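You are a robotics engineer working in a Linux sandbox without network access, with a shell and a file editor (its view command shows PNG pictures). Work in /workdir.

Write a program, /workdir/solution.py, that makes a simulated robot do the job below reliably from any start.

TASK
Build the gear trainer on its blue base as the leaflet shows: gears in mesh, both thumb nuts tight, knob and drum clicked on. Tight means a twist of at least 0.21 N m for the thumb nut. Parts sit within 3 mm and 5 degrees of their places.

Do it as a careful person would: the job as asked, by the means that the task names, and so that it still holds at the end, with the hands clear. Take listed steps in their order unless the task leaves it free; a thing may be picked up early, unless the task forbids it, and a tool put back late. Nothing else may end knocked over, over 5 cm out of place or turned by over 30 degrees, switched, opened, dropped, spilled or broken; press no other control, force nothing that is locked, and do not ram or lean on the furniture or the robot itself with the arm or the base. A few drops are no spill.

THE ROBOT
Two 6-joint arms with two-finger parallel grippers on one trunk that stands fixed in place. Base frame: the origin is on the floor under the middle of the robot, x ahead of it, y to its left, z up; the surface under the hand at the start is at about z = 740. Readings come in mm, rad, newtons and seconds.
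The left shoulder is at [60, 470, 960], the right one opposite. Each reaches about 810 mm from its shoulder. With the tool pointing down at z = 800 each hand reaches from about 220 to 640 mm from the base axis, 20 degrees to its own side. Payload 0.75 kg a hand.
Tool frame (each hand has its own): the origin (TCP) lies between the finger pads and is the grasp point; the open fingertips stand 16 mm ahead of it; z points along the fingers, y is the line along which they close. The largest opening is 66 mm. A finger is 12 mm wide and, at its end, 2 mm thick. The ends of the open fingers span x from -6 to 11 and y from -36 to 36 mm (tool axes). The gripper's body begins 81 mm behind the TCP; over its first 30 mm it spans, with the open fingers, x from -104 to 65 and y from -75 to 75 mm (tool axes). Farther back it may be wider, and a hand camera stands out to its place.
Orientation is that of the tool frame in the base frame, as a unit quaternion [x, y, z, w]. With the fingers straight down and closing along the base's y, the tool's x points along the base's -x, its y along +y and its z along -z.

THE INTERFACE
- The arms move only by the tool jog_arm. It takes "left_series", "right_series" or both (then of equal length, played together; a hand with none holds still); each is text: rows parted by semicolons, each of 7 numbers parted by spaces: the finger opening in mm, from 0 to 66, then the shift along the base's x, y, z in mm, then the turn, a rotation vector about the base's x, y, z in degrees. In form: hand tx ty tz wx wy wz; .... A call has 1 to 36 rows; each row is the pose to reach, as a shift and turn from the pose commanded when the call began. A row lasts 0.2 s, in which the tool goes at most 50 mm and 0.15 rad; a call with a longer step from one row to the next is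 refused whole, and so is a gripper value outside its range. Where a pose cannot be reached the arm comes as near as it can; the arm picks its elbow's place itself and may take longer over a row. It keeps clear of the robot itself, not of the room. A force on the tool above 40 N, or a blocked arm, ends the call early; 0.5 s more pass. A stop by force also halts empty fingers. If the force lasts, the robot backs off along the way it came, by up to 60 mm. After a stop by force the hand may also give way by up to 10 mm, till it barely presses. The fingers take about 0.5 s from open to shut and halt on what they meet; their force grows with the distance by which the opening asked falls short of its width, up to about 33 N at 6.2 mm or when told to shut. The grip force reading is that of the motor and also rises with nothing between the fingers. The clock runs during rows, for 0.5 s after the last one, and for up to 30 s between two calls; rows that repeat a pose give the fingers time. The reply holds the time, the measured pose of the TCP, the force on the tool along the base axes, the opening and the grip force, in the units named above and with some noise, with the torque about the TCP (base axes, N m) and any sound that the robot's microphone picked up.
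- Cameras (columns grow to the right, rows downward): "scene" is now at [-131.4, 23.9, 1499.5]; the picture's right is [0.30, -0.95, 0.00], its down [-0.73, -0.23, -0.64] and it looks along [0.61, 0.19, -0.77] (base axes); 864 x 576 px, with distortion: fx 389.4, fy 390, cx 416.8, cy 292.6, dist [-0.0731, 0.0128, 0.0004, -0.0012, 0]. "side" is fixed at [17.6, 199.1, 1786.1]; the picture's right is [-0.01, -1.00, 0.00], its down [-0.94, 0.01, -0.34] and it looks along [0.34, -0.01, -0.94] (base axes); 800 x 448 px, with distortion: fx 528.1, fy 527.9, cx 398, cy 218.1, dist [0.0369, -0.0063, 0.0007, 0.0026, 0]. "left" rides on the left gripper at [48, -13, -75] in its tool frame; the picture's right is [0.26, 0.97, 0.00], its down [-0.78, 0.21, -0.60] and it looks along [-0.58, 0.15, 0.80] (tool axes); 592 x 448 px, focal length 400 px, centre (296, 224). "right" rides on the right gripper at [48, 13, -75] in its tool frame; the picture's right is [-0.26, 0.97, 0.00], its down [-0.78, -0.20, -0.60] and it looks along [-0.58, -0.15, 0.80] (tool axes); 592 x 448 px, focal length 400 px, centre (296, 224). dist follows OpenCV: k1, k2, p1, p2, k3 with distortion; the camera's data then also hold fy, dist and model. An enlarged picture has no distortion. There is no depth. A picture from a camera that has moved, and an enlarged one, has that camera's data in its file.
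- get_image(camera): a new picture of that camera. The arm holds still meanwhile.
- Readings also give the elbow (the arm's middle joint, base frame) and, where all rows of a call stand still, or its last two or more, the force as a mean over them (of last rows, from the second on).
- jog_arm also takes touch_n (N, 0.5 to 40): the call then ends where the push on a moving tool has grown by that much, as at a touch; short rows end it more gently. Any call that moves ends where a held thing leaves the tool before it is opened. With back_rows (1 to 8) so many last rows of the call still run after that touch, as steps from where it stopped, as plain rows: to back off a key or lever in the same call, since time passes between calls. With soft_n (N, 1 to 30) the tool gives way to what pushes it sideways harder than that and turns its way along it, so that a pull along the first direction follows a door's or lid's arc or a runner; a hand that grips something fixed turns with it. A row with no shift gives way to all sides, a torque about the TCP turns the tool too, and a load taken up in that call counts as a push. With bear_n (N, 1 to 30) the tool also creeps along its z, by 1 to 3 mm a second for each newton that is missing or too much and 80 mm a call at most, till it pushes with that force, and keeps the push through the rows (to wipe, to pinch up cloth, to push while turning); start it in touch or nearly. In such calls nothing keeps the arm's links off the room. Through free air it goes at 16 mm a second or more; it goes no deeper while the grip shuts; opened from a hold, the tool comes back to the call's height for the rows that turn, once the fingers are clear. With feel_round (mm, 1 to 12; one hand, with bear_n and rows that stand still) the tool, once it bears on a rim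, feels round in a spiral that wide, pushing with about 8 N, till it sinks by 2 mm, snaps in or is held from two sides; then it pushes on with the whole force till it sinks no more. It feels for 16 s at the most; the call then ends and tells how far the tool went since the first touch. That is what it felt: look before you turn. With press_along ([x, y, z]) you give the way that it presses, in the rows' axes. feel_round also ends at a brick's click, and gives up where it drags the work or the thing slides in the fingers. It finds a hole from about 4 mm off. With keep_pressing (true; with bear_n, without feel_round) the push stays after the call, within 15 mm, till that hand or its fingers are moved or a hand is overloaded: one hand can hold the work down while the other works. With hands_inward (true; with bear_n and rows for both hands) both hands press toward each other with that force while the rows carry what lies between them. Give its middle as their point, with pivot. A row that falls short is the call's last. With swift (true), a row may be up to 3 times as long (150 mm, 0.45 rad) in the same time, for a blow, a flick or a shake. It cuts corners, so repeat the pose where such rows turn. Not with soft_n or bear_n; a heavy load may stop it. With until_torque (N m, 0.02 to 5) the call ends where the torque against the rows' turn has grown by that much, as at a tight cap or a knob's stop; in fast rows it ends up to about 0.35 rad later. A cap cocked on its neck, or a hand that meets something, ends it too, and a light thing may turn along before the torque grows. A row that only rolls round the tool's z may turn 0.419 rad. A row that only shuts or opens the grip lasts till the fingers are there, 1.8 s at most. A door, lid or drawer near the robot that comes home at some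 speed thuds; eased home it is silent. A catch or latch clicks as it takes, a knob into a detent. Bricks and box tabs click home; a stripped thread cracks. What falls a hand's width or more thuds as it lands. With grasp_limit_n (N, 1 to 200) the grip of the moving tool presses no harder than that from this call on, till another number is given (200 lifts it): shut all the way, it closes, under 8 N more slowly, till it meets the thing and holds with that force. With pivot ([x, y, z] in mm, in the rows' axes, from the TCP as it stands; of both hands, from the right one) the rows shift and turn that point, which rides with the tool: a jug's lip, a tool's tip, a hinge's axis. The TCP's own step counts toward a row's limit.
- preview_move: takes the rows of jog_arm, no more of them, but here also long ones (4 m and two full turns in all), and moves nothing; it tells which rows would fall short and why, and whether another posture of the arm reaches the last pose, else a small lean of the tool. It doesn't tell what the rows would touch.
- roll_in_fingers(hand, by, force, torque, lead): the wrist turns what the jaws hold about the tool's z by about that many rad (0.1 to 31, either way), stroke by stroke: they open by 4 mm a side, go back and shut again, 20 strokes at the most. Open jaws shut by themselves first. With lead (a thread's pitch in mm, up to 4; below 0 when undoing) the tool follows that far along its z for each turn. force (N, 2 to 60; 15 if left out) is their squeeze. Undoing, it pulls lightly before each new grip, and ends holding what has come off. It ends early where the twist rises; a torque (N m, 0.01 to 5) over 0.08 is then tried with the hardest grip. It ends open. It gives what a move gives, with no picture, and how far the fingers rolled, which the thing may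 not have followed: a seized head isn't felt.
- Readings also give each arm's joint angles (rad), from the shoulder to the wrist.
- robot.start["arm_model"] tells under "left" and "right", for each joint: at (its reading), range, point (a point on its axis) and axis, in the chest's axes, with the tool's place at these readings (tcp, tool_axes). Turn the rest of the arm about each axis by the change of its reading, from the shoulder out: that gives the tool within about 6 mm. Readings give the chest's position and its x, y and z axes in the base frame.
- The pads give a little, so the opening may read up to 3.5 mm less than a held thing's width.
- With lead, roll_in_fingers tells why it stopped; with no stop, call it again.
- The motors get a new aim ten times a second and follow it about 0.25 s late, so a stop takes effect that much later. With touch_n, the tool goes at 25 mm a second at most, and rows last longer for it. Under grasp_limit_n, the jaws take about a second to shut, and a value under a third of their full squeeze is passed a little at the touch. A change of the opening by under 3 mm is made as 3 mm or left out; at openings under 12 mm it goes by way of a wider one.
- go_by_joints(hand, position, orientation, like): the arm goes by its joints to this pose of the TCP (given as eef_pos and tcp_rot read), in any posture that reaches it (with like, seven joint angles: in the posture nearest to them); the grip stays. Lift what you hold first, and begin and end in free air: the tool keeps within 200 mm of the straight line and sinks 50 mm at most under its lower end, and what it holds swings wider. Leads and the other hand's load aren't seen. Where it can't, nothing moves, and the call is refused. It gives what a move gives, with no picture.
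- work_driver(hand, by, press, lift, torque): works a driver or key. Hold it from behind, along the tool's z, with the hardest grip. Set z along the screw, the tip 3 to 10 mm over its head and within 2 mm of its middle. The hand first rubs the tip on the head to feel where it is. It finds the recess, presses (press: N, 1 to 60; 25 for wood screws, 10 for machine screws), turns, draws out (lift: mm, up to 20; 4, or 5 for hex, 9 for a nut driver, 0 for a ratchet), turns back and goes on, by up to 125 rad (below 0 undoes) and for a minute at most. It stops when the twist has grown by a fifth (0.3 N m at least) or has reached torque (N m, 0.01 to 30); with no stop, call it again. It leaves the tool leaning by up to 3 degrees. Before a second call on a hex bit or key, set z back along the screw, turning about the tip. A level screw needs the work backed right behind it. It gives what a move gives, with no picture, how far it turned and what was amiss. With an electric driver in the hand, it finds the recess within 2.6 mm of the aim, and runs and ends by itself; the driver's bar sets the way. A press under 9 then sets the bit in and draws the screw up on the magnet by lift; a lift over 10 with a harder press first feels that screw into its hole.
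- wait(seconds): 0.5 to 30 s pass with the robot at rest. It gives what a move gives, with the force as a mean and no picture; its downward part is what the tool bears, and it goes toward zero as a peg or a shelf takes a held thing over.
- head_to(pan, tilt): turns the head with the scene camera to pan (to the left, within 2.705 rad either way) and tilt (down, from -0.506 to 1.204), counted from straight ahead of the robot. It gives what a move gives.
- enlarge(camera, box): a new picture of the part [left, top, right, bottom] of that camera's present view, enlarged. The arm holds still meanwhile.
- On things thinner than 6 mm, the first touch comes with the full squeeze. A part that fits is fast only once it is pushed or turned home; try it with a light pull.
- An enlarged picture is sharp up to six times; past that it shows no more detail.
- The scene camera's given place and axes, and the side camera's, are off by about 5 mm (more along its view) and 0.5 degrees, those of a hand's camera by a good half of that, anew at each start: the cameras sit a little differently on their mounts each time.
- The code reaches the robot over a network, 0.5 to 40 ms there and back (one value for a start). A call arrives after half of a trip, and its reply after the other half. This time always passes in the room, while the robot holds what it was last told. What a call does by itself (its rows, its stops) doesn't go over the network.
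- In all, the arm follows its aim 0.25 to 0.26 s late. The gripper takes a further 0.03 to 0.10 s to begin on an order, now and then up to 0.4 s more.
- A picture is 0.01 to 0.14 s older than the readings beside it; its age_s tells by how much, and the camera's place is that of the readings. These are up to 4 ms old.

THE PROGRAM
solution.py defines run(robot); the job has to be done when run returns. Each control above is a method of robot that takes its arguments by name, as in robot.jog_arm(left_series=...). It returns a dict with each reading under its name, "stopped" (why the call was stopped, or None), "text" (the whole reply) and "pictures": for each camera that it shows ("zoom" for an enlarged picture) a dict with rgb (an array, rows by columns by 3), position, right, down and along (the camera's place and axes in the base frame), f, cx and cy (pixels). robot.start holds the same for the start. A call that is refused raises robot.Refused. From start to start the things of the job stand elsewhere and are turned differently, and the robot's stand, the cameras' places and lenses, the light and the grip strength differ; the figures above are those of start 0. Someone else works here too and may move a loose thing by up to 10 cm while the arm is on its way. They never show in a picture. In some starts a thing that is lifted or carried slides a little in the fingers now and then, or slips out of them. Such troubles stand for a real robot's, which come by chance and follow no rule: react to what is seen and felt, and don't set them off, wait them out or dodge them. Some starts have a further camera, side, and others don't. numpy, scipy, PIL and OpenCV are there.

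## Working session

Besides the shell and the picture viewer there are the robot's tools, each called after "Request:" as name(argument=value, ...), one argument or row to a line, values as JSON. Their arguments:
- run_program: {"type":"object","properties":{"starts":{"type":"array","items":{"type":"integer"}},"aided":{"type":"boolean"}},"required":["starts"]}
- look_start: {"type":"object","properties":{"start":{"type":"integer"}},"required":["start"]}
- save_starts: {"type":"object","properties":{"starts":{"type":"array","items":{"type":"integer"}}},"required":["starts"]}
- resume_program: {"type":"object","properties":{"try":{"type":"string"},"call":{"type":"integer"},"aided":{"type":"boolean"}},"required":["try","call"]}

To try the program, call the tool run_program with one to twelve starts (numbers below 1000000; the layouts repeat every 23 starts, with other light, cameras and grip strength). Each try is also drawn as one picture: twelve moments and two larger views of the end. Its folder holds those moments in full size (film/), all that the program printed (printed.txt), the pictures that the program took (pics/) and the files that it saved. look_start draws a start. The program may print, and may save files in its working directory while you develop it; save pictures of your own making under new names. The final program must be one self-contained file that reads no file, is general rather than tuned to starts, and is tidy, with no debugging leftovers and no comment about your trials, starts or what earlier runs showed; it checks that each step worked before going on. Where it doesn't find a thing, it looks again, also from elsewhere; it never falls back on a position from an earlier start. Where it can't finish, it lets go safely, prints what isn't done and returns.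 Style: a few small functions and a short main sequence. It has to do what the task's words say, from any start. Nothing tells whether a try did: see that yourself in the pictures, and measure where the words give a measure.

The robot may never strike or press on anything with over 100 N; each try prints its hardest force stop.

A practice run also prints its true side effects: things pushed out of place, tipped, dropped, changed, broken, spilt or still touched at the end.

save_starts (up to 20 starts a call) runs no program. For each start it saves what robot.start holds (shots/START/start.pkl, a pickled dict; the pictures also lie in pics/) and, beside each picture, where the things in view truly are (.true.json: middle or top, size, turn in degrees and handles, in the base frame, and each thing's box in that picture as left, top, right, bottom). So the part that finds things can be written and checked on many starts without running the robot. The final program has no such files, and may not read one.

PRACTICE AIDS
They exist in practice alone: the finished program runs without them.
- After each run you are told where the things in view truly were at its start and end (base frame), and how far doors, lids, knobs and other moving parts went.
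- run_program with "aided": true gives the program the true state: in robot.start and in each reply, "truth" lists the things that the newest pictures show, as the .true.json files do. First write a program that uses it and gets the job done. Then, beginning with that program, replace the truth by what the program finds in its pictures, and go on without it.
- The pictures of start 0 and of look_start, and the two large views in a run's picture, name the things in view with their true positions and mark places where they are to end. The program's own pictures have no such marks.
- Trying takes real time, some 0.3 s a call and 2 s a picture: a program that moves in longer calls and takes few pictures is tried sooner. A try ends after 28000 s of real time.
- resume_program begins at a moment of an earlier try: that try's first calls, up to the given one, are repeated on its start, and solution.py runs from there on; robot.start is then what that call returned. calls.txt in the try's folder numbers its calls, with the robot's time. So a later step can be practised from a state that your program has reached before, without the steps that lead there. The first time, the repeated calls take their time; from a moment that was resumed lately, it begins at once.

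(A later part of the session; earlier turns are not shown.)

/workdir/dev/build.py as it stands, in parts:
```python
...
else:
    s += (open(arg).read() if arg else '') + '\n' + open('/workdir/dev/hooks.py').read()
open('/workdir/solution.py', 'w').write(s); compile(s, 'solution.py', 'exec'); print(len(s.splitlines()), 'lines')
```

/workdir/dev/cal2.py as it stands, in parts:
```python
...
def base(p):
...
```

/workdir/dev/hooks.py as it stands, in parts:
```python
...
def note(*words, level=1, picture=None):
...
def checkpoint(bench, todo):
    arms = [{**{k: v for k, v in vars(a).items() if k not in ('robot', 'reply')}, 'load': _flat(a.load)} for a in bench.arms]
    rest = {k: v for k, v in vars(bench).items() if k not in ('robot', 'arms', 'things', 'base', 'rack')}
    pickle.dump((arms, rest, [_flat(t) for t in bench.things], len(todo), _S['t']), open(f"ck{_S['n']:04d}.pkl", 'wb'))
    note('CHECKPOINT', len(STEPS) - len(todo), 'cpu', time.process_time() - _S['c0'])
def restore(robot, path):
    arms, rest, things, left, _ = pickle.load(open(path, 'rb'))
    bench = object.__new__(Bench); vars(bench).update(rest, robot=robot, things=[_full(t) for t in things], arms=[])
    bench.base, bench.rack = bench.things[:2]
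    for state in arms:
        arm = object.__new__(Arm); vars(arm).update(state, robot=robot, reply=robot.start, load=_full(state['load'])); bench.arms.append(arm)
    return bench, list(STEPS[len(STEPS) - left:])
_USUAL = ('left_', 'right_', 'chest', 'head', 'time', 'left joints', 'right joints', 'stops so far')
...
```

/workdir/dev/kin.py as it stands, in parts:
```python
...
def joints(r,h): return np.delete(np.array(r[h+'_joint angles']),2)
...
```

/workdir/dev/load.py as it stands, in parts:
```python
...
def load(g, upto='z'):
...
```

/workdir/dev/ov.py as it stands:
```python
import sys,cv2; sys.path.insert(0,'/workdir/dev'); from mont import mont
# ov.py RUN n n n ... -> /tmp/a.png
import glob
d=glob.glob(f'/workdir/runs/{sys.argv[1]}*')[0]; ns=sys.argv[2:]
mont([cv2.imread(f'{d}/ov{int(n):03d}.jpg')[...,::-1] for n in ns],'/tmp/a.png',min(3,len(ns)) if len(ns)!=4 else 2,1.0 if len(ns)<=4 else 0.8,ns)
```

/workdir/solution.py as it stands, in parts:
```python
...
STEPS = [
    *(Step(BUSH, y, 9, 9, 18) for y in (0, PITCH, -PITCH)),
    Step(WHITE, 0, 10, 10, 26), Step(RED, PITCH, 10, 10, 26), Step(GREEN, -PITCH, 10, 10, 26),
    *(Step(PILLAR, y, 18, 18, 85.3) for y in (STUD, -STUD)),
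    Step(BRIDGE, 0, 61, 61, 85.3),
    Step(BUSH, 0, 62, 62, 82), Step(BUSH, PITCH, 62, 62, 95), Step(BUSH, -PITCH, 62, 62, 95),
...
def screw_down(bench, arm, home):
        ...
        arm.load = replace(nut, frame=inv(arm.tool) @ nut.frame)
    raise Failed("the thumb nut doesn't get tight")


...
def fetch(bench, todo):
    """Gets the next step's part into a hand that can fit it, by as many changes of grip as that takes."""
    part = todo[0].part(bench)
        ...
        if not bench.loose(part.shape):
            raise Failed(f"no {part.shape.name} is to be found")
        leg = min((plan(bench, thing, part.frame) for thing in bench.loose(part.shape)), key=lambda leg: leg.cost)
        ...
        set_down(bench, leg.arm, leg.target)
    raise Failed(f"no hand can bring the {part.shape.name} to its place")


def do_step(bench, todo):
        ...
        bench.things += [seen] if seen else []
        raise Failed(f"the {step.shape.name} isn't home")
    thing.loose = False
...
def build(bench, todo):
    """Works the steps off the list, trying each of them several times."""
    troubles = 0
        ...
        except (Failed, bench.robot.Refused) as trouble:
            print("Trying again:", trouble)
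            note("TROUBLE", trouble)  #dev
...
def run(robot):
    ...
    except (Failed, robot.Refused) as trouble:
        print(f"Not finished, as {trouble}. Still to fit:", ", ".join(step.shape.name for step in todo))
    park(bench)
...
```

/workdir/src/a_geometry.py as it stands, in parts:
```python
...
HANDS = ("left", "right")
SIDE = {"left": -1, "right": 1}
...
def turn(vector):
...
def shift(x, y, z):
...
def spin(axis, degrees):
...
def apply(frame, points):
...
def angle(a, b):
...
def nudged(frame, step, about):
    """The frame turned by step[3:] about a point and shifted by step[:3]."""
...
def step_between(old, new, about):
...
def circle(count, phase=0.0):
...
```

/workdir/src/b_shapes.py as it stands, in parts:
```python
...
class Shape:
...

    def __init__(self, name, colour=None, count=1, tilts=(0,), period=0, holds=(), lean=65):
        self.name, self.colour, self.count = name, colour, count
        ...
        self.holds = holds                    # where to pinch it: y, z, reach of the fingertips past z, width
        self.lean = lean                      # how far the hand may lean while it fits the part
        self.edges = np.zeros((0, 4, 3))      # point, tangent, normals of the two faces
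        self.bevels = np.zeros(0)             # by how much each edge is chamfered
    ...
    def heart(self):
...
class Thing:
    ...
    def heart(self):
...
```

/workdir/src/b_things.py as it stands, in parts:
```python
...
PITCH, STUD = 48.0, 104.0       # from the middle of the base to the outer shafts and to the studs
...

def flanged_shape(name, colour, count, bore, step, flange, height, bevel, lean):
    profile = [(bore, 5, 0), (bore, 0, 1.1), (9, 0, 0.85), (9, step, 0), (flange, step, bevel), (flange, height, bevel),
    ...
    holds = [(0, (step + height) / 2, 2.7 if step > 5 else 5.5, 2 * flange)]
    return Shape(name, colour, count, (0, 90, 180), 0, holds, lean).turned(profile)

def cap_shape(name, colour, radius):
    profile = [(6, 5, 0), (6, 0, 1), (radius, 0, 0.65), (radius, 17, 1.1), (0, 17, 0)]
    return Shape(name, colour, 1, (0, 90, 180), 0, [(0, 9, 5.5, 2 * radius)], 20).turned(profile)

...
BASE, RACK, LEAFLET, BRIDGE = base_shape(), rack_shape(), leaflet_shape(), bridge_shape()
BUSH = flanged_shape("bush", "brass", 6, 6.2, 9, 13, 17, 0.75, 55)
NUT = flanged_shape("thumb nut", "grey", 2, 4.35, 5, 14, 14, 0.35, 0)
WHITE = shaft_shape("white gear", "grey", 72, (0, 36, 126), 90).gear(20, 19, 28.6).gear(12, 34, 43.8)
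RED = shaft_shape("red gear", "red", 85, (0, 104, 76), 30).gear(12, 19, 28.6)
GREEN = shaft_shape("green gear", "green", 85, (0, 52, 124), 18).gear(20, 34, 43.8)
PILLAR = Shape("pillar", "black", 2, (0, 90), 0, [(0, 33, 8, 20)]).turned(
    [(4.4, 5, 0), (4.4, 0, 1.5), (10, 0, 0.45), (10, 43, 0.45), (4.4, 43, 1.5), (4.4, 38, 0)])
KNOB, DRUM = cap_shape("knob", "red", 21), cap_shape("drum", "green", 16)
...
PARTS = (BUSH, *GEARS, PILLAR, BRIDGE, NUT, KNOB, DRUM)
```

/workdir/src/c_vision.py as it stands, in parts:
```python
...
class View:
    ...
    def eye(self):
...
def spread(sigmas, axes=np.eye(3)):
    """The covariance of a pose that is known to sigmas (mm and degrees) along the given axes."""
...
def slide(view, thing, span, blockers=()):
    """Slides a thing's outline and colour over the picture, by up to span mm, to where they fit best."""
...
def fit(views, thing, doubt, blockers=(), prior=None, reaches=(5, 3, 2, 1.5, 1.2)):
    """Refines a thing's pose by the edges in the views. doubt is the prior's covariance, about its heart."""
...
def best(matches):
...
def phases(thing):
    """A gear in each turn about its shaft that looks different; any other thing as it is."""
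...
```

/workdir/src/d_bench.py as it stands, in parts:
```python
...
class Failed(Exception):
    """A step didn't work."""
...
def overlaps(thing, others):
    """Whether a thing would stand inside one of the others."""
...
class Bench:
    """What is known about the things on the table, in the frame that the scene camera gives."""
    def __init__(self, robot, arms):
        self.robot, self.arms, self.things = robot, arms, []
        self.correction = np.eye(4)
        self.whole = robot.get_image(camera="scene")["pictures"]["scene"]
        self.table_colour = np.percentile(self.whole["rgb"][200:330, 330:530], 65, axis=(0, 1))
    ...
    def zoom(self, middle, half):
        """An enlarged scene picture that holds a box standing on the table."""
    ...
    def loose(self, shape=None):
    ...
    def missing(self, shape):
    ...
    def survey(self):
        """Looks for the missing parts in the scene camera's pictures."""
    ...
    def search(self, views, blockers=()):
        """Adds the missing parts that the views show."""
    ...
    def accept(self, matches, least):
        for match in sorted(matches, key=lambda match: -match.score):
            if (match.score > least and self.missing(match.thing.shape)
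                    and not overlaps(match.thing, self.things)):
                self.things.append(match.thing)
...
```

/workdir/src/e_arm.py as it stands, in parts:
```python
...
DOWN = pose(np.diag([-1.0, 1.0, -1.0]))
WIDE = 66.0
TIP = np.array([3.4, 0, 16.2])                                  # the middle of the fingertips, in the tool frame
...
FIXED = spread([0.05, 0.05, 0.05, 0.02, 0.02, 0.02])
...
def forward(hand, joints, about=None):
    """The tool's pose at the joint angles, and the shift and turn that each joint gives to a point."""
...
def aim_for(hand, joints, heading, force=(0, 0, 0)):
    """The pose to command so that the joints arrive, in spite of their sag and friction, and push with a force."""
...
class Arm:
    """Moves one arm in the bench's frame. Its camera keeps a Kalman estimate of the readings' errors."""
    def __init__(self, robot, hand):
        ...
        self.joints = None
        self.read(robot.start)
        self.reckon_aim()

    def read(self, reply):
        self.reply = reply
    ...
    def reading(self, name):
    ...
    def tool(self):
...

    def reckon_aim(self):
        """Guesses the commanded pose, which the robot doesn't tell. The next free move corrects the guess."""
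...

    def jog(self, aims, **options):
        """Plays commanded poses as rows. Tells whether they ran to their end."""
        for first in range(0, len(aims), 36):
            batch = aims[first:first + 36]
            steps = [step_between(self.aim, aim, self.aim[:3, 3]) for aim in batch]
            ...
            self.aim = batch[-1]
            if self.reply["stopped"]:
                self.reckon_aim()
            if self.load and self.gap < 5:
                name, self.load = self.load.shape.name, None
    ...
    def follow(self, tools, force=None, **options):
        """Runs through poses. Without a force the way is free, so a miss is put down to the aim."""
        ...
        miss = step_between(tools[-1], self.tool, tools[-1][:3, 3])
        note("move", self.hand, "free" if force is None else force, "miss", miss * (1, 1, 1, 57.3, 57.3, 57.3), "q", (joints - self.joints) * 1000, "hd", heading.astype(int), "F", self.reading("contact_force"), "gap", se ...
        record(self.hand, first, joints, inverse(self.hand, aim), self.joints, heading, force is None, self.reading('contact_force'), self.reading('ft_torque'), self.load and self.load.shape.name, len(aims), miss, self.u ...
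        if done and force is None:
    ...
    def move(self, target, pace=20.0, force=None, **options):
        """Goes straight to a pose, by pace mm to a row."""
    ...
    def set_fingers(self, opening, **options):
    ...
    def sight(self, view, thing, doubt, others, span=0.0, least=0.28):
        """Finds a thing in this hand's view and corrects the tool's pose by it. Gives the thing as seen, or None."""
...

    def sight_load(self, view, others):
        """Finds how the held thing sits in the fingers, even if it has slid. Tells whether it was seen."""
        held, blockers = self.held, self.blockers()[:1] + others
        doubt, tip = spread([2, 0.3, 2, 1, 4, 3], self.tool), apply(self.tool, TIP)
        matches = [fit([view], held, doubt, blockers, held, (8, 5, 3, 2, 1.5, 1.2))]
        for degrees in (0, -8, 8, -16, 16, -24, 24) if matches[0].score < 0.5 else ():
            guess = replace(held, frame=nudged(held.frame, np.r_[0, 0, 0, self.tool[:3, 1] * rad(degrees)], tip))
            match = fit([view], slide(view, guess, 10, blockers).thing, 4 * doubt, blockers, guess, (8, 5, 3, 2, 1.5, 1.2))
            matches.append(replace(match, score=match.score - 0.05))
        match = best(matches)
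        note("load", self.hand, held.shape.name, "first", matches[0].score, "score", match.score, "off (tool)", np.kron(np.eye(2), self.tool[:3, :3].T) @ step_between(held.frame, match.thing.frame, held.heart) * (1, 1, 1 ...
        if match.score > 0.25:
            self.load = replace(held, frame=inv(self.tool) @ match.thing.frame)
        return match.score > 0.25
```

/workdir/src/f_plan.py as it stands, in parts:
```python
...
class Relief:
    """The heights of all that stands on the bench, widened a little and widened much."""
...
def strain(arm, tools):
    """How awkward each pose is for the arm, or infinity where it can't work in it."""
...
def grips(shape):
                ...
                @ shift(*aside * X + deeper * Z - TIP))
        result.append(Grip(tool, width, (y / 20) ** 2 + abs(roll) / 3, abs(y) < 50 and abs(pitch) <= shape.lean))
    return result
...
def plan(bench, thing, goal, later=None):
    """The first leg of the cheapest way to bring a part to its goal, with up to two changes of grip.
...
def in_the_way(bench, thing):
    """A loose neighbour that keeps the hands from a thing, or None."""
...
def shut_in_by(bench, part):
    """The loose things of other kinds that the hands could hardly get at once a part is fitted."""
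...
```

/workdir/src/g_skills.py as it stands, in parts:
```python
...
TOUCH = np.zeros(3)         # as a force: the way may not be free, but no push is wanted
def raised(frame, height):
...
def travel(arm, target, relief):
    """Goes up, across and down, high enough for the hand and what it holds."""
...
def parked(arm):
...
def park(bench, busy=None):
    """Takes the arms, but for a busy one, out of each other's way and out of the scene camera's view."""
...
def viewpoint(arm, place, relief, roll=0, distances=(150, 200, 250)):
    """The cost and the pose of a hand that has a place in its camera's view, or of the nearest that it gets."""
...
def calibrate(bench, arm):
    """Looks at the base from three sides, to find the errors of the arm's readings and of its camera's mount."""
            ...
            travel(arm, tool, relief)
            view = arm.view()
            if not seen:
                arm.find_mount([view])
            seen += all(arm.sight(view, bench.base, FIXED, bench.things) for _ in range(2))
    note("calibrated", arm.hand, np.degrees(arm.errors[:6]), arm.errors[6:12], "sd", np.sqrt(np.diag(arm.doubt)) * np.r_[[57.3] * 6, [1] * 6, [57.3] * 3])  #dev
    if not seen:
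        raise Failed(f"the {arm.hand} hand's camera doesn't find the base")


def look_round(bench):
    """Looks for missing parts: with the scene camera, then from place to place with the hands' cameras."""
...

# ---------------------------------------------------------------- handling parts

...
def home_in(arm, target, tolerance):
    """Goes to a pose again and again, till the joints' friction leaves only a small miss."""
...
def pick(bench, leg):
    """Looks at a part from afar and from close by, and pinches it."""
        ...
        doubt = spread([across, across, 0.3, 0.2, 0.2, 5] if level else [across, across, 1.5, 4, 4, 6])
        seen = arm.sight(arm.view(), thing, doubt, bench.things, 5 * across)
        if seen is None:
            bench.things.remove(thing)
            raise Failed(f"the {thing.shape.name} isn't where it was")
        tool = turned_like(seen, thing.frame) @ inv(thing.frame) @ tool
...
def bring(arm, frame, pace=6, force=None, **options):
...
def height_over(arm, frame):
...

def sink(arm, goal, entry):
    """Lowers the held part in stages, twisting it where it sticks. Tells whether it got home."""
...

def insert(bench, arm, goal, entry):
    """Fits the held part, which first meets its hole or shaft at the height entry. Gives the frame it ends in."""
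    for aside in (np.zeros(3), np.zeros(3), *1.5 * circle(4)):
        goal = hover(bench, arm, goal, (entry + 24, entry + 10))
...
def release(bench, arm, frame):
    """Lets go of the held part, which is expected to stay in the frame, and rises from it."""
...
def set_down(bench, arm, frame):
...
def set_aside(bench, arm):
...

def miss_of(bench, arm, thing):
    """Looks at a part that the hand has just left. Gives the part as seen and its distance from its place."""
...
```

```bash
cd /workdir && cat > dev/loads.py <<'E'
import sys,re,glob
for d in sorted(sum((glob.glob('/workdir/runs/'+a+'*') for a in sys.argv[1:]),[])):
    cur=None
    for l in open(d+'/log.txt'):
        l=re.sub(r' +',' ',l).replace('[ ','[')
        if ' LEG ' in l or ' WAIT ' in l:
            if cur: print(cur)
            m=re.search(r'lean (\S+)',l); cur=d[-9:]+' '+l.split()[0]+' '+l.split()[3][:6].ljust(6)+' lean %4.0f '%(float(m.group(1)) if m else 0)+('L' if 'left' in l else 'R'); n=0; ns=0; last=''
        elif cur and ' load ' in l and n<1: n+=1; cur+=' sc '+re.search(r'score (\S+)',l).group(1)+' '+re.search(r'\[.*?\]',l).group(0).ljust(32)
        elif cur and ' sink ' in l:
            ns+=1; last=re.search(r'at (\[.*?\])',l).group(1)
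        elif cur and ('DONE' in l or 'TROUBLE' in l or 'NOT HOME' in l): print(cur,'sinks',ns,last.ljust(30),' '.join(l.split()[2:])[:40]); cur=None
E
python dev/loads.py 017 | sort -k3,3 -k5,5n | grep -v "thumb.*TROUBLE" | cut -c5-
```

```text
tart2 c229 bridge lean    1 L sc 0.70 [1.1 0.1 0.6 -0.1 0.1 -0.1]      sinks 3 [0.3 -0.4 -1.1 0.1 -0.1 -0.3]  DONE bridge 1.26
tart0 c237 bridge lean   20 L sc 0.69 [-0.4 -0. 0.7 0.1 -0.9 0.3]      sinks 5 [0.3 -0.3 -0.8 -0.3 -0. -0.3]  DONE bridge 0.59
tart3 c236 bridge lean   40 R sc 0.75 [0.3 -0. 0.4 -0.1 -0.4 -0.3]     sinks 5 [0.3 0.8 -0.1 0.3 -0.3 0.3]    DONE bridge 0.71
tart2 c290 bush   lean  -20 L sc 0.64 [0.4 0. -0. 0.1 -0.2 -0.2]       sinks 4 [0.7 -0.5 0.5 -0. -0. 0.3]     DONE bush 0.85
tart2 c67 bush   lean  -15 L sc 0.70 [0. -0. -0. 0.1 -0.3 -0.3]       sinks 4 [0.5 -0.5 1.2 0. -0.1 0. ]     DONE bush 0.60
tart3 c303 bush   lean  -15 L sc 0.70 [0. 0. -0.3 0.1 -0.3 -0.1]       sinks 4 [0.9 -0.8 0.4 -0.2 -0.5 0.3]   DONE bush 0.72
tart3 c68 bush   lean  -15 L sc 0.74 [-0.2 0. -0.5 0.1 -0.3 -0.2]     sinks 2 [-0.2 0. 0.6 0.1 0.1 0. ]      DONE bush 0.70
tart2 c249 bush   lean   -5 L sc 0.68 [0.1 0. -0.3 0. -0.2 -0. ]       sinks 3 [0.6 -0.5 0.3 -0.1 -0.2 0.1]   DONE bush 0.75
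tart2 c28 bush   lean   -5 L sc 0.73 [-0. 0. -0.5 0.1 -0.1 -0. ]      sinks 2 [0.4 0.3 0.4 0.1 0.2 0. ]      DONE bush 0.79
tart3 c258 bush   lean   -5 L sc 0.69 [0.2 0. -0.5 0. -0.1 -0. ]       sinks 4 [-0.1 0.4 0.8 -0.1 0. -0.3]    DONE bush 0.32
tart3 c28 bush   lean   -5 L sc 0.80 [0.1 -0. -0.3 -0. -0.2 0. ]      sinks 3 [0.3 -0.3 0.5 0.1 -0.1 -0.3]   DONE bush 0.54
tart0 c27 bush   lean   -0 L sc 0.77 [0.2 -0. -0.9 0. -0.3 -0. ]      sinks 2 [0.6 0.6 0.6 0.1 -0.1 0.1]     DONE bush 0.40
tart0 c50 bush   lean    0 L sc 0.80 [-0. -0. -0.4 -0. -0.2 -0. ]     sinks 2 [0.3 0.2 0.2 0.1 -0. 0.1]      DONE bush 0.22
tart0 c68 bush   lean   -0 L sc 0.78 [-0.1 -0. -0.2 -0. -0.3 0. ]     sinks 3 [0.3 0. 0.5 0.1 -0.1 -0.1]     DONE bush 0.25
tart2 c48 bush   lean   -0 L sc 0.75 [-0.1 -0. -0.4 0. -0.6 0. ]      sinks 3 [0.2 0.5 0.7 0.1 0.1 -0.2]     DONE bush 0.55
tart0 c265 bush   lean    5 L sc 0.77 [0.4 0. -0.4 0.1 0.3 0.1]        sinks 3 [0.9 0.1 -0.1 -0.1 -0.4 0.1]   DONE bush 0.40
tart0 c442 bush   lean    5 L sc 0.68 [0.2 0. -0.1 0. 0.2 0. ]         sinks 4 [0.3 0.1 0.1 0.1 0. 0. ]       DONE bush 0.31
tart3 c282 bush   lean    5 L sc 0.61 [-0.3 -0. -0.3 0. 0. 0. ]        sinks 4 [0.5 -0.1 0.5 -0.2 -0. 0. ]    DONE bush 0.31
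tart3 c50 bush   lean    5 L sc 0.78 [-0.2 -0. -0.6 -0. -0.2 0. ]     sinks 2 [0.3 -0.2 0.9 -0. -0. -0.1]    DONE bush 0.17
tart0 c284 bush   lean   10 L sinks 0                                TROUBLE the bush slipped out of the fing
tart0 c431 bush   lean   10 L sinks 0                                TROUBLE the bush isn't where it was
tart2 c269 bush   lean   10 L sc 0.66 [0.4 0. -0.5 0. -0.4 0. ]        sinks 4 [0.2 0.3 1. -0.2 -0.1 -0.2]    DONE bush 0.17
tart0 c463 bush   lean   16 L sinks 0                                TROUBLE the bush isn't where it was
tart0 c325 bush   lean   25 L sc 0.73 [0.5 0. -1.9 -0. -0.4 -0.1]      sinks 31 [1. 1.2 3.7 -0.2 0.1 -0.2]     TROUBLE the bush doesn't go in
tart2 c140 green  lean  -15 L sc 0.63 [-0.2 -0. 0.2 0.2 0.7 -0.1]      sinks 3 [1.3 -1.3 0. -0.3 -0.5 -0.3]   DONE green gear 0.44
tart3 c149 green  lean  -15 L sc 0.68 [-0.1 -0. 0. 0.2 0.3 -0.1]       sinks 3 [0.9 -0.9 -0.2 -0.1 -0.3 -0.3] DONE green gear 0.27
tart0 c127 green  lean    0 L sc 0.79 [0.5 0.1 -0.8 0. 0.1 0.2]        sinks 2 [0.7 -0.5 -0.5 -0.2 -0.2 -0.1] DONE green gear 0.46
tart0 c209 pillar lean  -20 R sc 0.63 [1. -0.1 -0.2 -0.2 0.3 0.7]      sinks 8 [-0.4 -0.2 -0.6 -0.2 0.3 -0. ] DONE pillar 0.76
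tart2 c161 pillar lean  -15 R sc 0.65 [-0.1 -0.1 -0.2 0. 0.1 -0.1]    
tart2 c204 pillar lean  -15 R sc 0.63 [-0.4 -0.1 -0.7 0. 0.7 0.1]      sinks 8 [0.6 1.1 0.1 0.2 0. -0.1]      DONE pillar 0.68
tart3 c212 pillar lean  -10 R sc 0.73 [0.2 -0.1 -1. -0.1 0.4 0.1]      sinks 7 [0.6 0.1 0. 0.1 -0.2 0.1]      DONE pillar 1.55
tart2 c179 pillar lean   -0 L sc 0.59 [0.3 0.1 -0. 0.2 0. 0.1]         sinks 7 [-0.1 0.4 -0.1 -0. 0.2 -0.1]   DONE pillar 0.60
tart3 c169 pillar lean   -0 R sc 0.79 [0.5 -0.1 0.1 -0.1 0. -0. ]     
tart3 c187 pillar lean    0 L sc 0.69 [0.1 0.1 -0.1 -0.1 -0.1 0. ]     sinks 7 [0.7 -0.5 0.1 0. -0. -0. ]     DONE pillar 1.12
tart0 c147 pillar lean   25 L sc 0.74 [-1.9 0.3 1.2 -0.2 -3.1 -1. ]    sinks 19 [1.6 -1.6 0.6 -0.2 -0.4 0.1]   DONE pillar 0.33
tart2 c118 red    lean  -20 L sc 0.64 [0.6 -0. -0.9 -0. 0.8 -0.1]      sinks 2 [0.3 0.5 0.1 -0.2 -0.1 -0. ]   DONE red gear 0.68
tart0 c108 red    lean    0 L sc 0.74 [-0.2 -0.2 0.1 0.4 0.1 -0.2]     sinks 2 [1.2 -0.1 -0.8 -0. -0.3 0. ]   DONE red gear 0.41
tart3 c119 red    lean   -0 L sc 0.73 [0.6 -0.1 -0.5 0. 0. -0.1]       sinks 4 [0.6 -0.5 0. -0.1 -0.1 0. ]    DONE red gear 0.36
tart2 c449 thumb  lean   -0 R sc 0.51 [-0.3 -0.1 0.2 -0.1 1.6 0.1]    
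tart3 c328 thumb  lean    0 L sc 0.55 [0.2 0.1 -0. 0.1 3.6 -0. ]       sinks 1 [0.4 0.2 0.2 0. -0.1 0. ]      DONE thumb nut 0.31
tart2 c314 thumb  lean    5 R sc 0.46 [-0.4 -0.2 0.8 -0.3 6.4 0. ]    
tart2 c96 white  lean  -15 L sc 0.52 [-0.4 0.1 -0.8 -0.1 0.3 0.2]     sinks 3 [0.9 -0.8 0.1 -0.3 -0.2 -0.5]  DONE white gear 0.71
tart3 c86 white  lean  -15 L sc 0.59 [0.1 0. -0.4 -0.1 0.4 0. ]       sinks 5 [1.4 -1.2 0.4 -0.3 -0.4 0.1]   DONE white gear 0.33
tart0 c87 white  lean   -0 L sc 0.59 [0.1 0.1 0.2 -0.3 0.1 -0.1]      sinks 2 [0.8 -0.4 -0.1 -0.4 -0.4 0. ]  DONE white gear 0.33
```

```bash
cd /workdir && python dev/ov.py 017_start0 62 64 110 137 138 147
```

```text
(no output)
```

View /tmp/a.png

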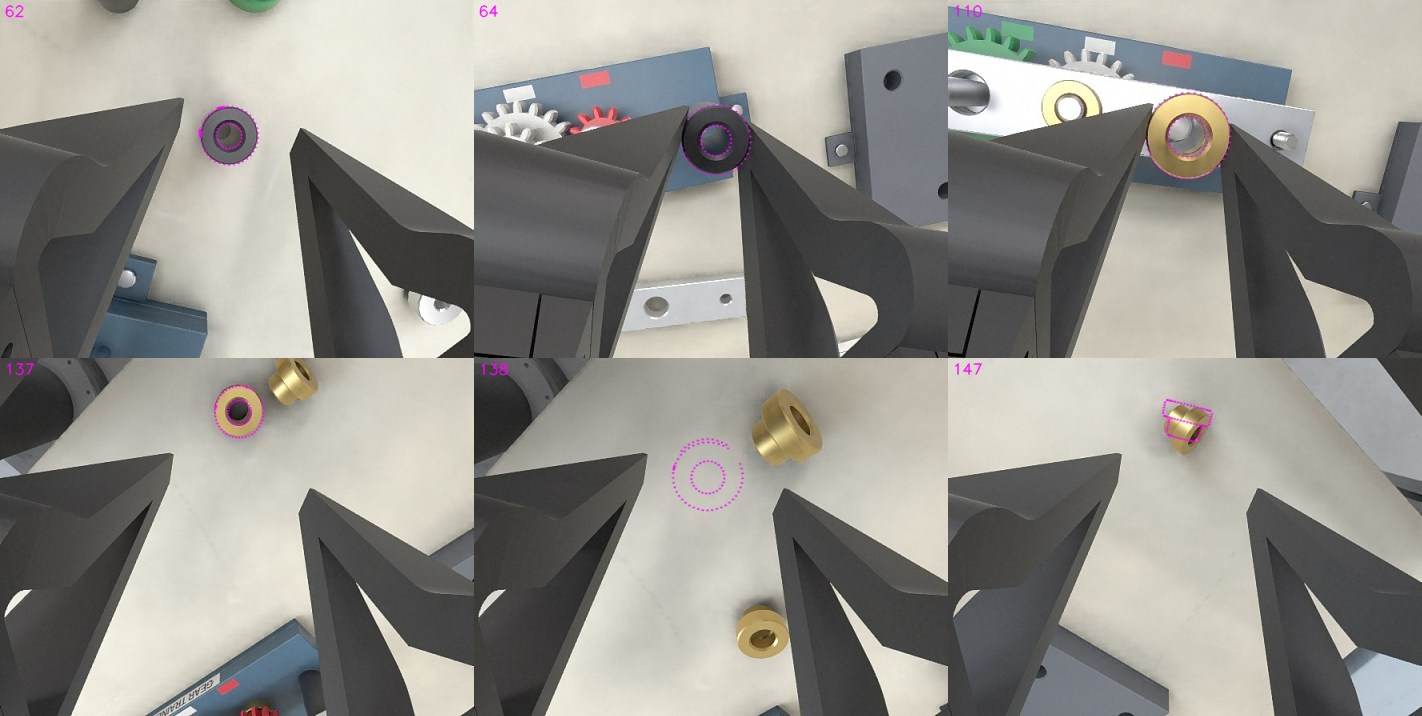

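```bash
cd /workdir && python - <<'E'
p='src/b_things.py'; s=open(p).read()
s=s.replace("def flanged_shape(name, colour, count, bore, step, flange, height, bevel, lean):","def flanged_shape(name, colour, count, bore, step, flange, height, bevel, tilts):")
s=s.replace("(0, 90, 180), 0, holds, lean).turned","tilts, 0, holds).turned").replace("17, 0.75, 55)","17, 0.75, (0, 66, 90, 180))").replace("14, 14, 0.35, 0)","14, 14, 0.35, (0, 90, 180))")
s=s.replace("[(0, 9, 5.5, 2 * radius)], 20)","[(0, 9, 5.5, 2 * radius)])")
open(p,'w').write(s)
p='src/b_shapes.py'; s=open(p).read()
s=s.replace(", holds=(), lean=65):",", holds=()):").replace('''        self.lean = lean                      # how far the hand may lean while it fits the part
''','')
open(p,'w').write(s)
p='src/f_plan.py'; s=open(p).read()
s=s.replace("abs(y) < 50 and abs(pitch) <= shape.lean","abs(y) < 50")
open(p,'w').write(s)

p='src/d_bench.py'; s=open(p).read()
s=s.replace('''        self.correction = np.eye(4)
''','''        self.ghosts = []            # things that a close look didn't bear out
        self.correction = np.eye(4)
''')
s=s.replace('''            if (match.score > least and self.missing(match.thing.shape)
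                    and not overlaps(match.thing, self.things)):''','''            if (match.score > least and self.missing(match.thing.shape)
                    and not overlaps(match.thing, self.things + self.ghosts * int(least < 0.5))):''')
open(p,'w').write(s)

p='src/e_arm.py'; s=open(p).read()
s=s.replace('''        self.read(robot.start)
        self.reckon_aim()
''','''        self.read(robot.start)
        self.heading, self.unsure = np.zeros(6), 100.0
        self.aim = aim_for(hand, self.joints, self.heading)
''')
a=s.index('    def reckon_aim('); b=s.index('    def jog(')
s=s[:a]+s[b:]
s=s.replace("range(0, len(aims), 36)","range(0, len(aims), 22)").replace("aims[first:first + 36]","aims[first:first + 22]")
s=s.replace('''            if self.reply["stopped"]:
                self.reckon_aim()
''','''            if self.reply["stopped"]:
                self.aim, self.heading, self.unsure = forward(self.hand, self.joints)[0], np.zeros(6), 100.0
''')
a=s.index('    def sight_load(')
s=s[:a]+'''    def sight_load(self, view, others):
        """Checks how the held thing sits in the fingers, and finds it again if it has slid. Tells if it was seen."""
        held, blockers, tip = self.held, self.blockers()[:1] + others, apply(self.tool, TIP)
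        match = fit([view], held, spread([0.15, 0.1, 0.15, 0.25, 0.3, 3], self.tool), blockers)
        first = match.score  #dev
        for degrees in (0, -8, 8, -16, 16, -24, 24)[:1 if match.score > 0.5 else None]:
            guess = replace(held, frame=nudged(held.frame, np.r_[0, 0, 0, self.tool[:3, 1] * rad(degrees)], tip))
            slid = fit([view], slide(view, guess, 10, blockers).thing, spread([3, 0.4, 3, 1.5, 5, 4], self.tool),
                       blockers, guess, (8, 5, 3, 2, 1.5, 1.2))
            match = best([match, replace(slid, score=slid.score - 0.1 - abs(degrees) / 400)])
        note("load", self.hand, held.shape.name, "first", first, "score", match.score, "off (tool)", np.kron(np.eye(2), self.tool[:3, :3].T) @ step_between(held.frame, match.thing.frame, held.heart) * (1, 1, 1, 57.3, 57.3, 57.3), picture=(view, [match.thing], blockers))  #dev
        if match.score > 0.2:
            self.load = replace(held, frame=inv(self.tool) @ match.thing.frame)
        return match.score > 0.2


'''
open(p,'w').write(s)

p='src/g_skills.py'; s=open(p).read()
s=s.replace('''        seen = arm.sight(arm.view(), thing, doubt, bench.things, 5 * across)
        if seen is None:
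            bench.things.remove(thing)
''','''        view = arm.view()
        seen = arm.sight(view, thing, doubt, bench.things, 5 * across)
        if seen is None:
            bench.things.remove(thing)
            bench.ghosts.append(thing)
            bench.search([view], arm.blockers())
''')
a=s.index('def sink('); b=s.index('def insert(')
s=s[:a]+'''def jiggle(arm, frame, radius):
    """Twists the held part to and fro about a frame, and leads it round a small circle."""
    twist = {RED: 20, GREEN: 12, BRIDGE: 1}.get(arm.load.shape, 5)
    sways = np.sin(np.linspace(0, np.pi, 20))[:, None] ** 0.5 * circle(20)
    frames = [shift(*radius * sway) @ frame @ spin(Z, twist * sway[1]) for sway in np.nan_to_num(sways)]
    arm.follow([frame @ inv(arm.load.frame) for frame in frames], TOUCH)


def sink(arm, goal, entry):
    """Lowers the held part in stages, and jiggles it where it sticks. Tells whether it got down."""
    for height in [*np.arange(entry - 4.5, 4, -11), -3]:
        bring(arm, raised(goal, height), 3, TOUCH)
        for radius in (0, 2, None):
            left = height_over(arm, goal)
            note("sink", "aim", height, "at", step_between(goal, arm.held.frame, goal[:3, 3]) * (1, 1, 1, 57.3, 57.3, 57.3), "F", arm.reading("contact_force"))  #dev
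            if left < max(height + 2.5 + 2 * (height < entry - 10), 2.2):
                break
            if radius is None:
                return left < min(4.5, entry - 3)
            felt = shift(*(arm.held.frame - goal)[:2, 3], 0) @ goal
            jiggle(arm, raised(goal if radius else felt, max(height, left - 5)), radius)
            goal = felt if arm.load.shape is PILLAR and left < entry - 4 else goal
            bring(arm, raised(goal, height), 3, TOUCH)
    return True


'''+s[b:]
s=s.replace("for aside in (np.zeros(3), np.zeros(3), *1.5 * circle(4)):","for aside in (np.zeros(3), *1.8 * circle(3)):")
s=s.replace('''    """Fits the held part, which first meets its hole or shaft at the height entry. Gives the frame it ends in."""''','''    """Fits the held part, which meets its hole or shaft at the height entry. Gives the frame that it ends in."""''')
a=s.index('def miss_of(')
s=s[:a]+'''def look_at(bench, arm, thing, rises=(0,)):
    """Looks for a part on the trainer, at several heights over where it should be. Gives it as seen, or None."""
    view = arm.view()
    arm.sight(view, bench.base, FIXED, bench.things)
    doubt = spread([0.7, 0.7, 5, 1.5, 1.5, 1 if thing.shape is BRIDGE else 8])
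    others = [other for other in bench.things if other is not thing]
    guesses = [replace(turned, frame=raised(turned.frame, rise)) for turned in phases(thing) for rise in rises]
    guess = guesses[np.argmax([slide(view, guess, 3, others + arm.blockers()).score for guess in guesses])]
    return arm.sight(view, guess, doubt, others, least=0.33)


'''
open(p,'w').write(s)
E
cat > src/h_job.py <<'E'
# ---------------------------------------------------------------- fastening

THREAD = 1.25       # the studs' pitch


def stand_over(bench, thing, tool, opening):
    """Brings the arm that suits best to a little over a tool pose on a fitted part, and has it look at the part."""
    tools = np.array([thing.frame @ spin(Z, degrees) @ tool for degrees in range(0, 360, 10)])
    costs = np.array([strain(arm, raised(tools, 15)) + strain(arm, tools) for arm in bench.arms])
    if not np.isfinite(costs.min()):
        raise Failed(f"no hand reaches the {thing.shape.name}")
    which, turned = np.unravel_index(costs.argmin(), costs.shape)
    arm = bench.arms[which]
    park(bench, arm)
    arm.opening = opening
    travel(arm, raised(tools[turned], 25), Relief(bench.things))
    thing.frame = tools[turned] @ inv(tool)
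    seen = look_at(bench, arm, thing, (-4, 0, 4))
    if seen is None:
        raise Failed(f"the {thing.shape.name} isn't to be seen on the trainer")
    thing.frame = raised(thing.frame, seen.heart[2] - thing.heart[2])
    return arm


def twist_home(arm):
    """Twists the held nut on by degrees, till it resists well. Gives the twist that it has borne."""
    borne = 0.0
    for _ in range(10):
        arm.jog([arm.aim @ spin(Z, 0.8)] * 3)
        borne = max(borne, arm.reading("ft_torque")[2])
        note("twist", np.degrees(arm.joints[5]), "T", arm.reading("ft_torque") * 100, "gap", arm.gap)  #dev
        if borne > 0.38:
            break
    return borne


def tighten(bench, nut, home):
    """Turns a nut down its stud, stroke by stroke, till it sits on the bridge and is tight."""
    grip = shift(0, 0, 4.5) @ DOWN @ shift(*-TIP)
    arm = stand_over(bench, nut, grip, 42)
    wrist = lambda: np.degrees(SIDE[arm.hand] * arm.joints[5])
    zero = shift(*(home - nut.frame)[:3, 3]) @ nut.frame @ spin(Z, wrist())
    height = (nut.frame - home)[2, 3]
    at = lambda roll, rise: raised(zero, rise) @ spin(Z, -roll) @ grip
    for stroke in range(12):
        arm.follow([at(roll, height + 5) for roll in np.linspace(wrist(), -155, int(wrist() + 155) // 8 + 2)])
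        home_in(arm, at(-155, height), 1.6)
        arm.set_fingers(0)
        if arm.gap < 24:
            arm.set_fingers(42)
            raise Failed("the fingers missed the thumb nut")
        rolls = np.linspace(-155, 155, 44 if height > 2.5 else 66)
        free = arm.follow([at(roll, height - 1.5 - THREAD * (roll + 155) / 360) for roll in rolls], TOUCH, until_torque=0.15)
        height = max(height - THREAD * (wrist() + 155) / 360, 0)
        note("stroke", stroke, "to", wrist(), "height", height, "felt", (arm.tool @ inv(grip) - home)[2, 3], "T", arm.reading("ft_torque") * 100, "gap", arm.gap, "free", free)  #dev
        tight = (not free or arm.reading("ft_torque")[2] > 0.2) and twist_home(arm) > 0.28
        arm.move(arm.tool, force=TOUCH)
        arm.set_fingers(42)
        nut.frame = raised(home, height)
        if tight:
            arm.move(raised(arm.tool, 25), 8)
            return arm
    raise Failed("the thumb nut doesn't get tight")


def click_on(bench, cap, home):
    """Presses on the knob or the drum with the shut fingers, harder and harder, till it clicks."""
    press = shift(0, 0, 17) @ DOWN @ shift(*-TIP)
    arm = stand_over(bench, cap, press, WIDE)
    note("cap at", (cap.frame - home)[2, 3])  #dev
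    arm.set_fingers(0)
    home_in(arm, raised(cap.frame @ press, 4), 1.2)
    for force in (0, 8, 15, 22, 28, 34, 40, 46):
        free = arm.move(raised(cap.frame @ press, -3), 2, -force * Z)
        note("push", force, step_between(home, arm.tool @ inv(press), home[:3, 3])[:3], arm.reading("contact_force"), arm.reply["stopped"])  #dev
        if not free or "click" in arm.reply["text"]:
            break
    arm.move(raised(arm.tool, 20), 5)
    arm.set_fingers(WIDE)
    return arm


# ---------------------------------------------------------------- the job

@dataclass
class Step:
    shape: Shape
    y: float                    # along the base
    z: float                    # to which the part's underside sinks without force
    meets: float                # the height at which it meets its hole or shaft
    fasten: callable = None
    home: float = None          # the height at which it is fast
    fitted: Thing = None

    def part(self, bench):
        return Thing(self.shape, bench.base.frame @ shift(0, self.y, self.z))


def leaflet_steps():
    return [
        *(Step(BUSH, y, 9, 18) for y in (0, PITCH, -PITCH)),
        Step(WHITE, 0, 10, 26), Step(RED, PITCH, 10, 26), Step(GREEN, -PITCH, 10, 26),
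        *(Step(PILLAR, y, 18, 85.3) for y in (STUD, -STUD)),
        Step(BRIDGE, 0, 61, 85.3),
        Step(BUSH, 0, 62, 82), Step(BUSH, PITCH, 62, 95), Step(BUSH, -PITCH, 62, 95),
        *(Step(NUT, y, 78.5, 85.3, tighten, 71) for y in (STUD, -STUD)),
        Step(KNOB, PITCH, 88, 95, click_on, 82), Step(DRUM, -PITCH, 88, 95, click_on, 82),
    ]


def move_to_wait(bench, thing, todo):
    """Takes a part to where it can wait for its turn. Tells whether there was a way."""
    its_turn = max(k for k, step in enumerate(todo) if step.shape is thing.shape)
    *later, part = (step.part(bench) for step in todo[:its_turn + 1])
    leg = plan(bench, thing, part.frame, later)
    note("WAIT", thing.shape.name, thing.heart, leg.arm.hand, leg.cost, leg.target[:3, 3])  #dev
    if np.isfinite(leg.cost):
        pick(bench, leg)
        set_down(bench, leg.arm, leg.target)
    return np.isfinite(leg.cost)


def fetch(bench, todo):
    """Gets the next step's part into a hand that can fit it, by as many changes of grip as that takes."""
    part = todo[0].part(bench)
    for _ in range(8):
        if not bench.loose(part.shape):
            raise Failed(f"no {part.shape.name} is to be found")
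        leg = min((plan(bench, thing, part.frame) for thing in bench.loose(part.shape)), key=lambda leg: leg.cost)
        note("LEG", part.shape.name, todo[0].y, leg.thing.heart, "tilt", leg.thing.tilt, leg.arm.hand, leg.cost, "last" if leg.last else leg.target[:3, 3], "lean", angle(leg.tool[:3, 2], -Z) * np.sign(leg.tool[2, 0]), "slack", leg.slack)  #dev
        if not np.isfinite(leg.cost):
            obstacles = filter(None, (in_the_way(bench, thing) for thing in bench.loose(part.shape)))
            if not any(move_to_wait(bench, obstacle, todo) for obstacle in obstacles):
                break
            continue
        pick(bench, leg)
        if leg.last:
            return leg.arm
        set_down(bench, leg.arm, leg.target)
    raise Failed(f"no hand can bring the {part.shape.name} to its place")


def check_place(bench, arm, step, rises=(0,)):
    """Looks whether a step's part is in its place, and notes it as fitted, as still loose or as missing."""
    part = step.part(bench)
    seen = look_at(bench, arm, part, rises)
    if seen:
        aside, rise = norm((seen.heart - part.heart)[:2]), (seen.heart - part.heart)[2]
        seen.loose = aside > 2.5 or seen.tilt > 4 or rise > (4 if step.fasten else 2.5)
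        note("NOT HOME" if seen.loose else "DONE", step.shape.name, aside, rise, seen.tilt)  #dev
        step.fitted = None if seen.loose else replace(part, frame=raised(part.frame, rise if step.fasten else 0))
        bench.things.append(step.fitted or seen)


def fit_part(bench, todo):
    """Puts the next step's part in its place, after fetching any parts that it would shut in."""
    step, part = todo[0], todo[0].part(bench)
    for thing in list(shut_in_by(bench, part)):
        if obstacle := in_the_way(bench, thing):
            move_to_wait(bench, obstacle, todo)
        move_to_wait(bench, thing, todo)
    arm = fetch(bench, todo)
    bench.things.remove(release(bench, arm, insert(bench, arm, part.frame, step.meets - step.z)))
    check_place(bench, arm, step)
    if not step.fitted:
        raise Failed(f"the {step.shape.name} isn't in its place")


def fasten_part(bench, step):
    home = bench.base.frame @ shift(0, step.y, step.home)
    arm = step.fasten(bench, step.fitted, home)
    step.fitted.frame = home
    seen = look_at(bench, arm, step.fitted, (-3, 0, 3, 6))
    note("FAST", step.shape.name, seen and seen.heart - step.fitted.heart)  #dev
    if step.shape is NUT and (seen is None or seen.heart[2] > step.fitted.heart[2] + 2.5):
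        raise Failed(f"the {step.shape.name} isn't home")


def recover(bench, step):
    """Empties the hands and finds lost parts, which may also have dropped into their place."""
    for arm in bench.arms:
        if arm.load:
            set_aside(bench, arm)
    if bench.missing(step.shape) and not step.fitted:
        part = step.part(bench)
        if arm := look_from_over(bench, part.heart, (90, 120, 150)):
            check_place(bench, arm, step, np.arange(0, step.meets - step.z + 3, 4))
    if any(map(bench.missing, PARTS)):
        look_round(bench)


def build(bench, todo):
    """Works the steps off the list, trying each of them several times."""
    troubles = 0
    while todo:
        checkpoint(bench, todo)  #dev
        try:
            if troubles:
                recover(bench, todo[0])
            if not todo[0].fitted:
                fit_part(bench, todo)
            if todo[0].fasten:
                fasten_part(bench, todo[0])
            todo.pop(0)
            troubles = 0
        except (Failed, bench.robot.Refused) as trouble:
            print("Trying again:", trouble)
            note("TROUBLE", trouble)  #dev
            troubles += 1
            if troubles > MOST_TROUBLES:
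                raise


MOST_TROUBLES = 4


def run(robot):
    arms, todo = [Arm(robot, hand) for hand in HANDS], leaflet_steps()
    for arm in arms:
        arm.move(parked(arm), 28)
    bench = Bench(robot, arms)
    bench.survey()
    for arm in arms:
        calibrate(bench, arm)
    try:
        if any(map(bench.missing, PARTS)):
            look_round(bench)
        build(bench, todo)
    except (Failed, robot.Refused) as trouble:
        print(f"Not finished, as {trouble}. Still to fit:", ", ".join(step.shape.name for step in todo))
    park(bench)
E
python - <<'E'
p='/workdir/src/g_skills.py'; s=open(p).read()
a=s.index('def look_round('); b=s.index('# ---------------------------------------------------------------- handling parts')
s=s[:a]+'''def look_from_over(bench, place, distances):
    """Takes the hand that suits best to where its camera sees a place. Gives its arm, or None."""
    relief = Relief(bench.things)
    (cost, tool), arm = min(((viewpoint(arm, place, relief, 0, distances), arm) for arm in bench.arms),
                            key=lambda choice: choice[0][0])
    if np.isfinite(cost):
        park(bench, arm)
        arm.opening = WIDE
        travel(arm, tool, relief)
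        return arm


def look_round(bench):
    """Looks for missing parts: with the scene camera, then from place to place with the hands' cameras."""
    park(bench)
    bench.survey()
    for y, x in product((0, 170, 340, -170, -340), (120, -120)):
        if not any(map(bench.missing, PARTS)):
            return
        note("look round", [shape.name for shape in PARTS if bench.missing(shape)], x, y)  #dev
        if arm := look_from_over(bench, apply(bench.base.frame, (x, y, 0)), (230, 280)):
            bench.search([arm.view()], arm.blockers())


'''+s[b:]
open(p,'w').write(s)
p='/workdir/dev/hooks.py'; s=open(p).read()
s=s.replace("len(STEPS) - len(todo)","16 - len(todo)").replace("list(STEPS[len(STEPS) - left:])","leaflet_steps()[16 - left:]").replace("vars(bench).update(rest, robot","bench.ghosts = []; vars(bench).update(rest, robot").replace("('robot', 'arms', 'things', 'base', 'rack')","('robot', 'arms', 'things', 'base', 'rack', 'ghosts')")
s+='''
def resume(path, steps=16):
    def go(robot):
        bench, todo = restore(robot, path)
        try: build(bench, todo[:steps] if steps < 0 else todo)
        except Failed as e: print('GAVE UP', e)
        park(bench)
        bench.zoom(bench.base.heart, (70, 150, 110))
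    return go
if 'RESUME' in globals(): _run = resume(RESUME)
'''
open(p,'w').write(s)
E
cat > dev/res.sh <<'E'
#!/bin/bash
# res.sh RUN CALL : build a solution that resumes from that checkpoint
echo "RESUME = '/workdir/runs/$1/ck$(printf %04d $2).pkl'" > /tmp/res.py; ls /workdir/runs/$1/ck$(printf %04d $2).pkl && python /workdir/dev/build.py /tmp/res.py
E
chmod +x dev/res.sh; dev/res.sh 017_start3 419; grep -n "^4[12][0-9] " runs/017_start3/calls.txt | head -12
```

```text
/workdir/runs/017_start3/ck0419.pkl
1677 lines
410:410 845.9 s jog_arm
411:411 857.6 s jog_arm
412:412 858.9 s jog_arm
413:413 860.0 s jog_arm
414:414 861.1 s jog_arm
415:415 862.2 s jog_arm
416:416 863.3 s jog_arm
417:417 864.6 s jog_arm
418:418 866.4 s jog_arm
419:419 866.4 s get_image
420:420 875.1 s jog_arm
421:421 876.8 s jog_arm
```

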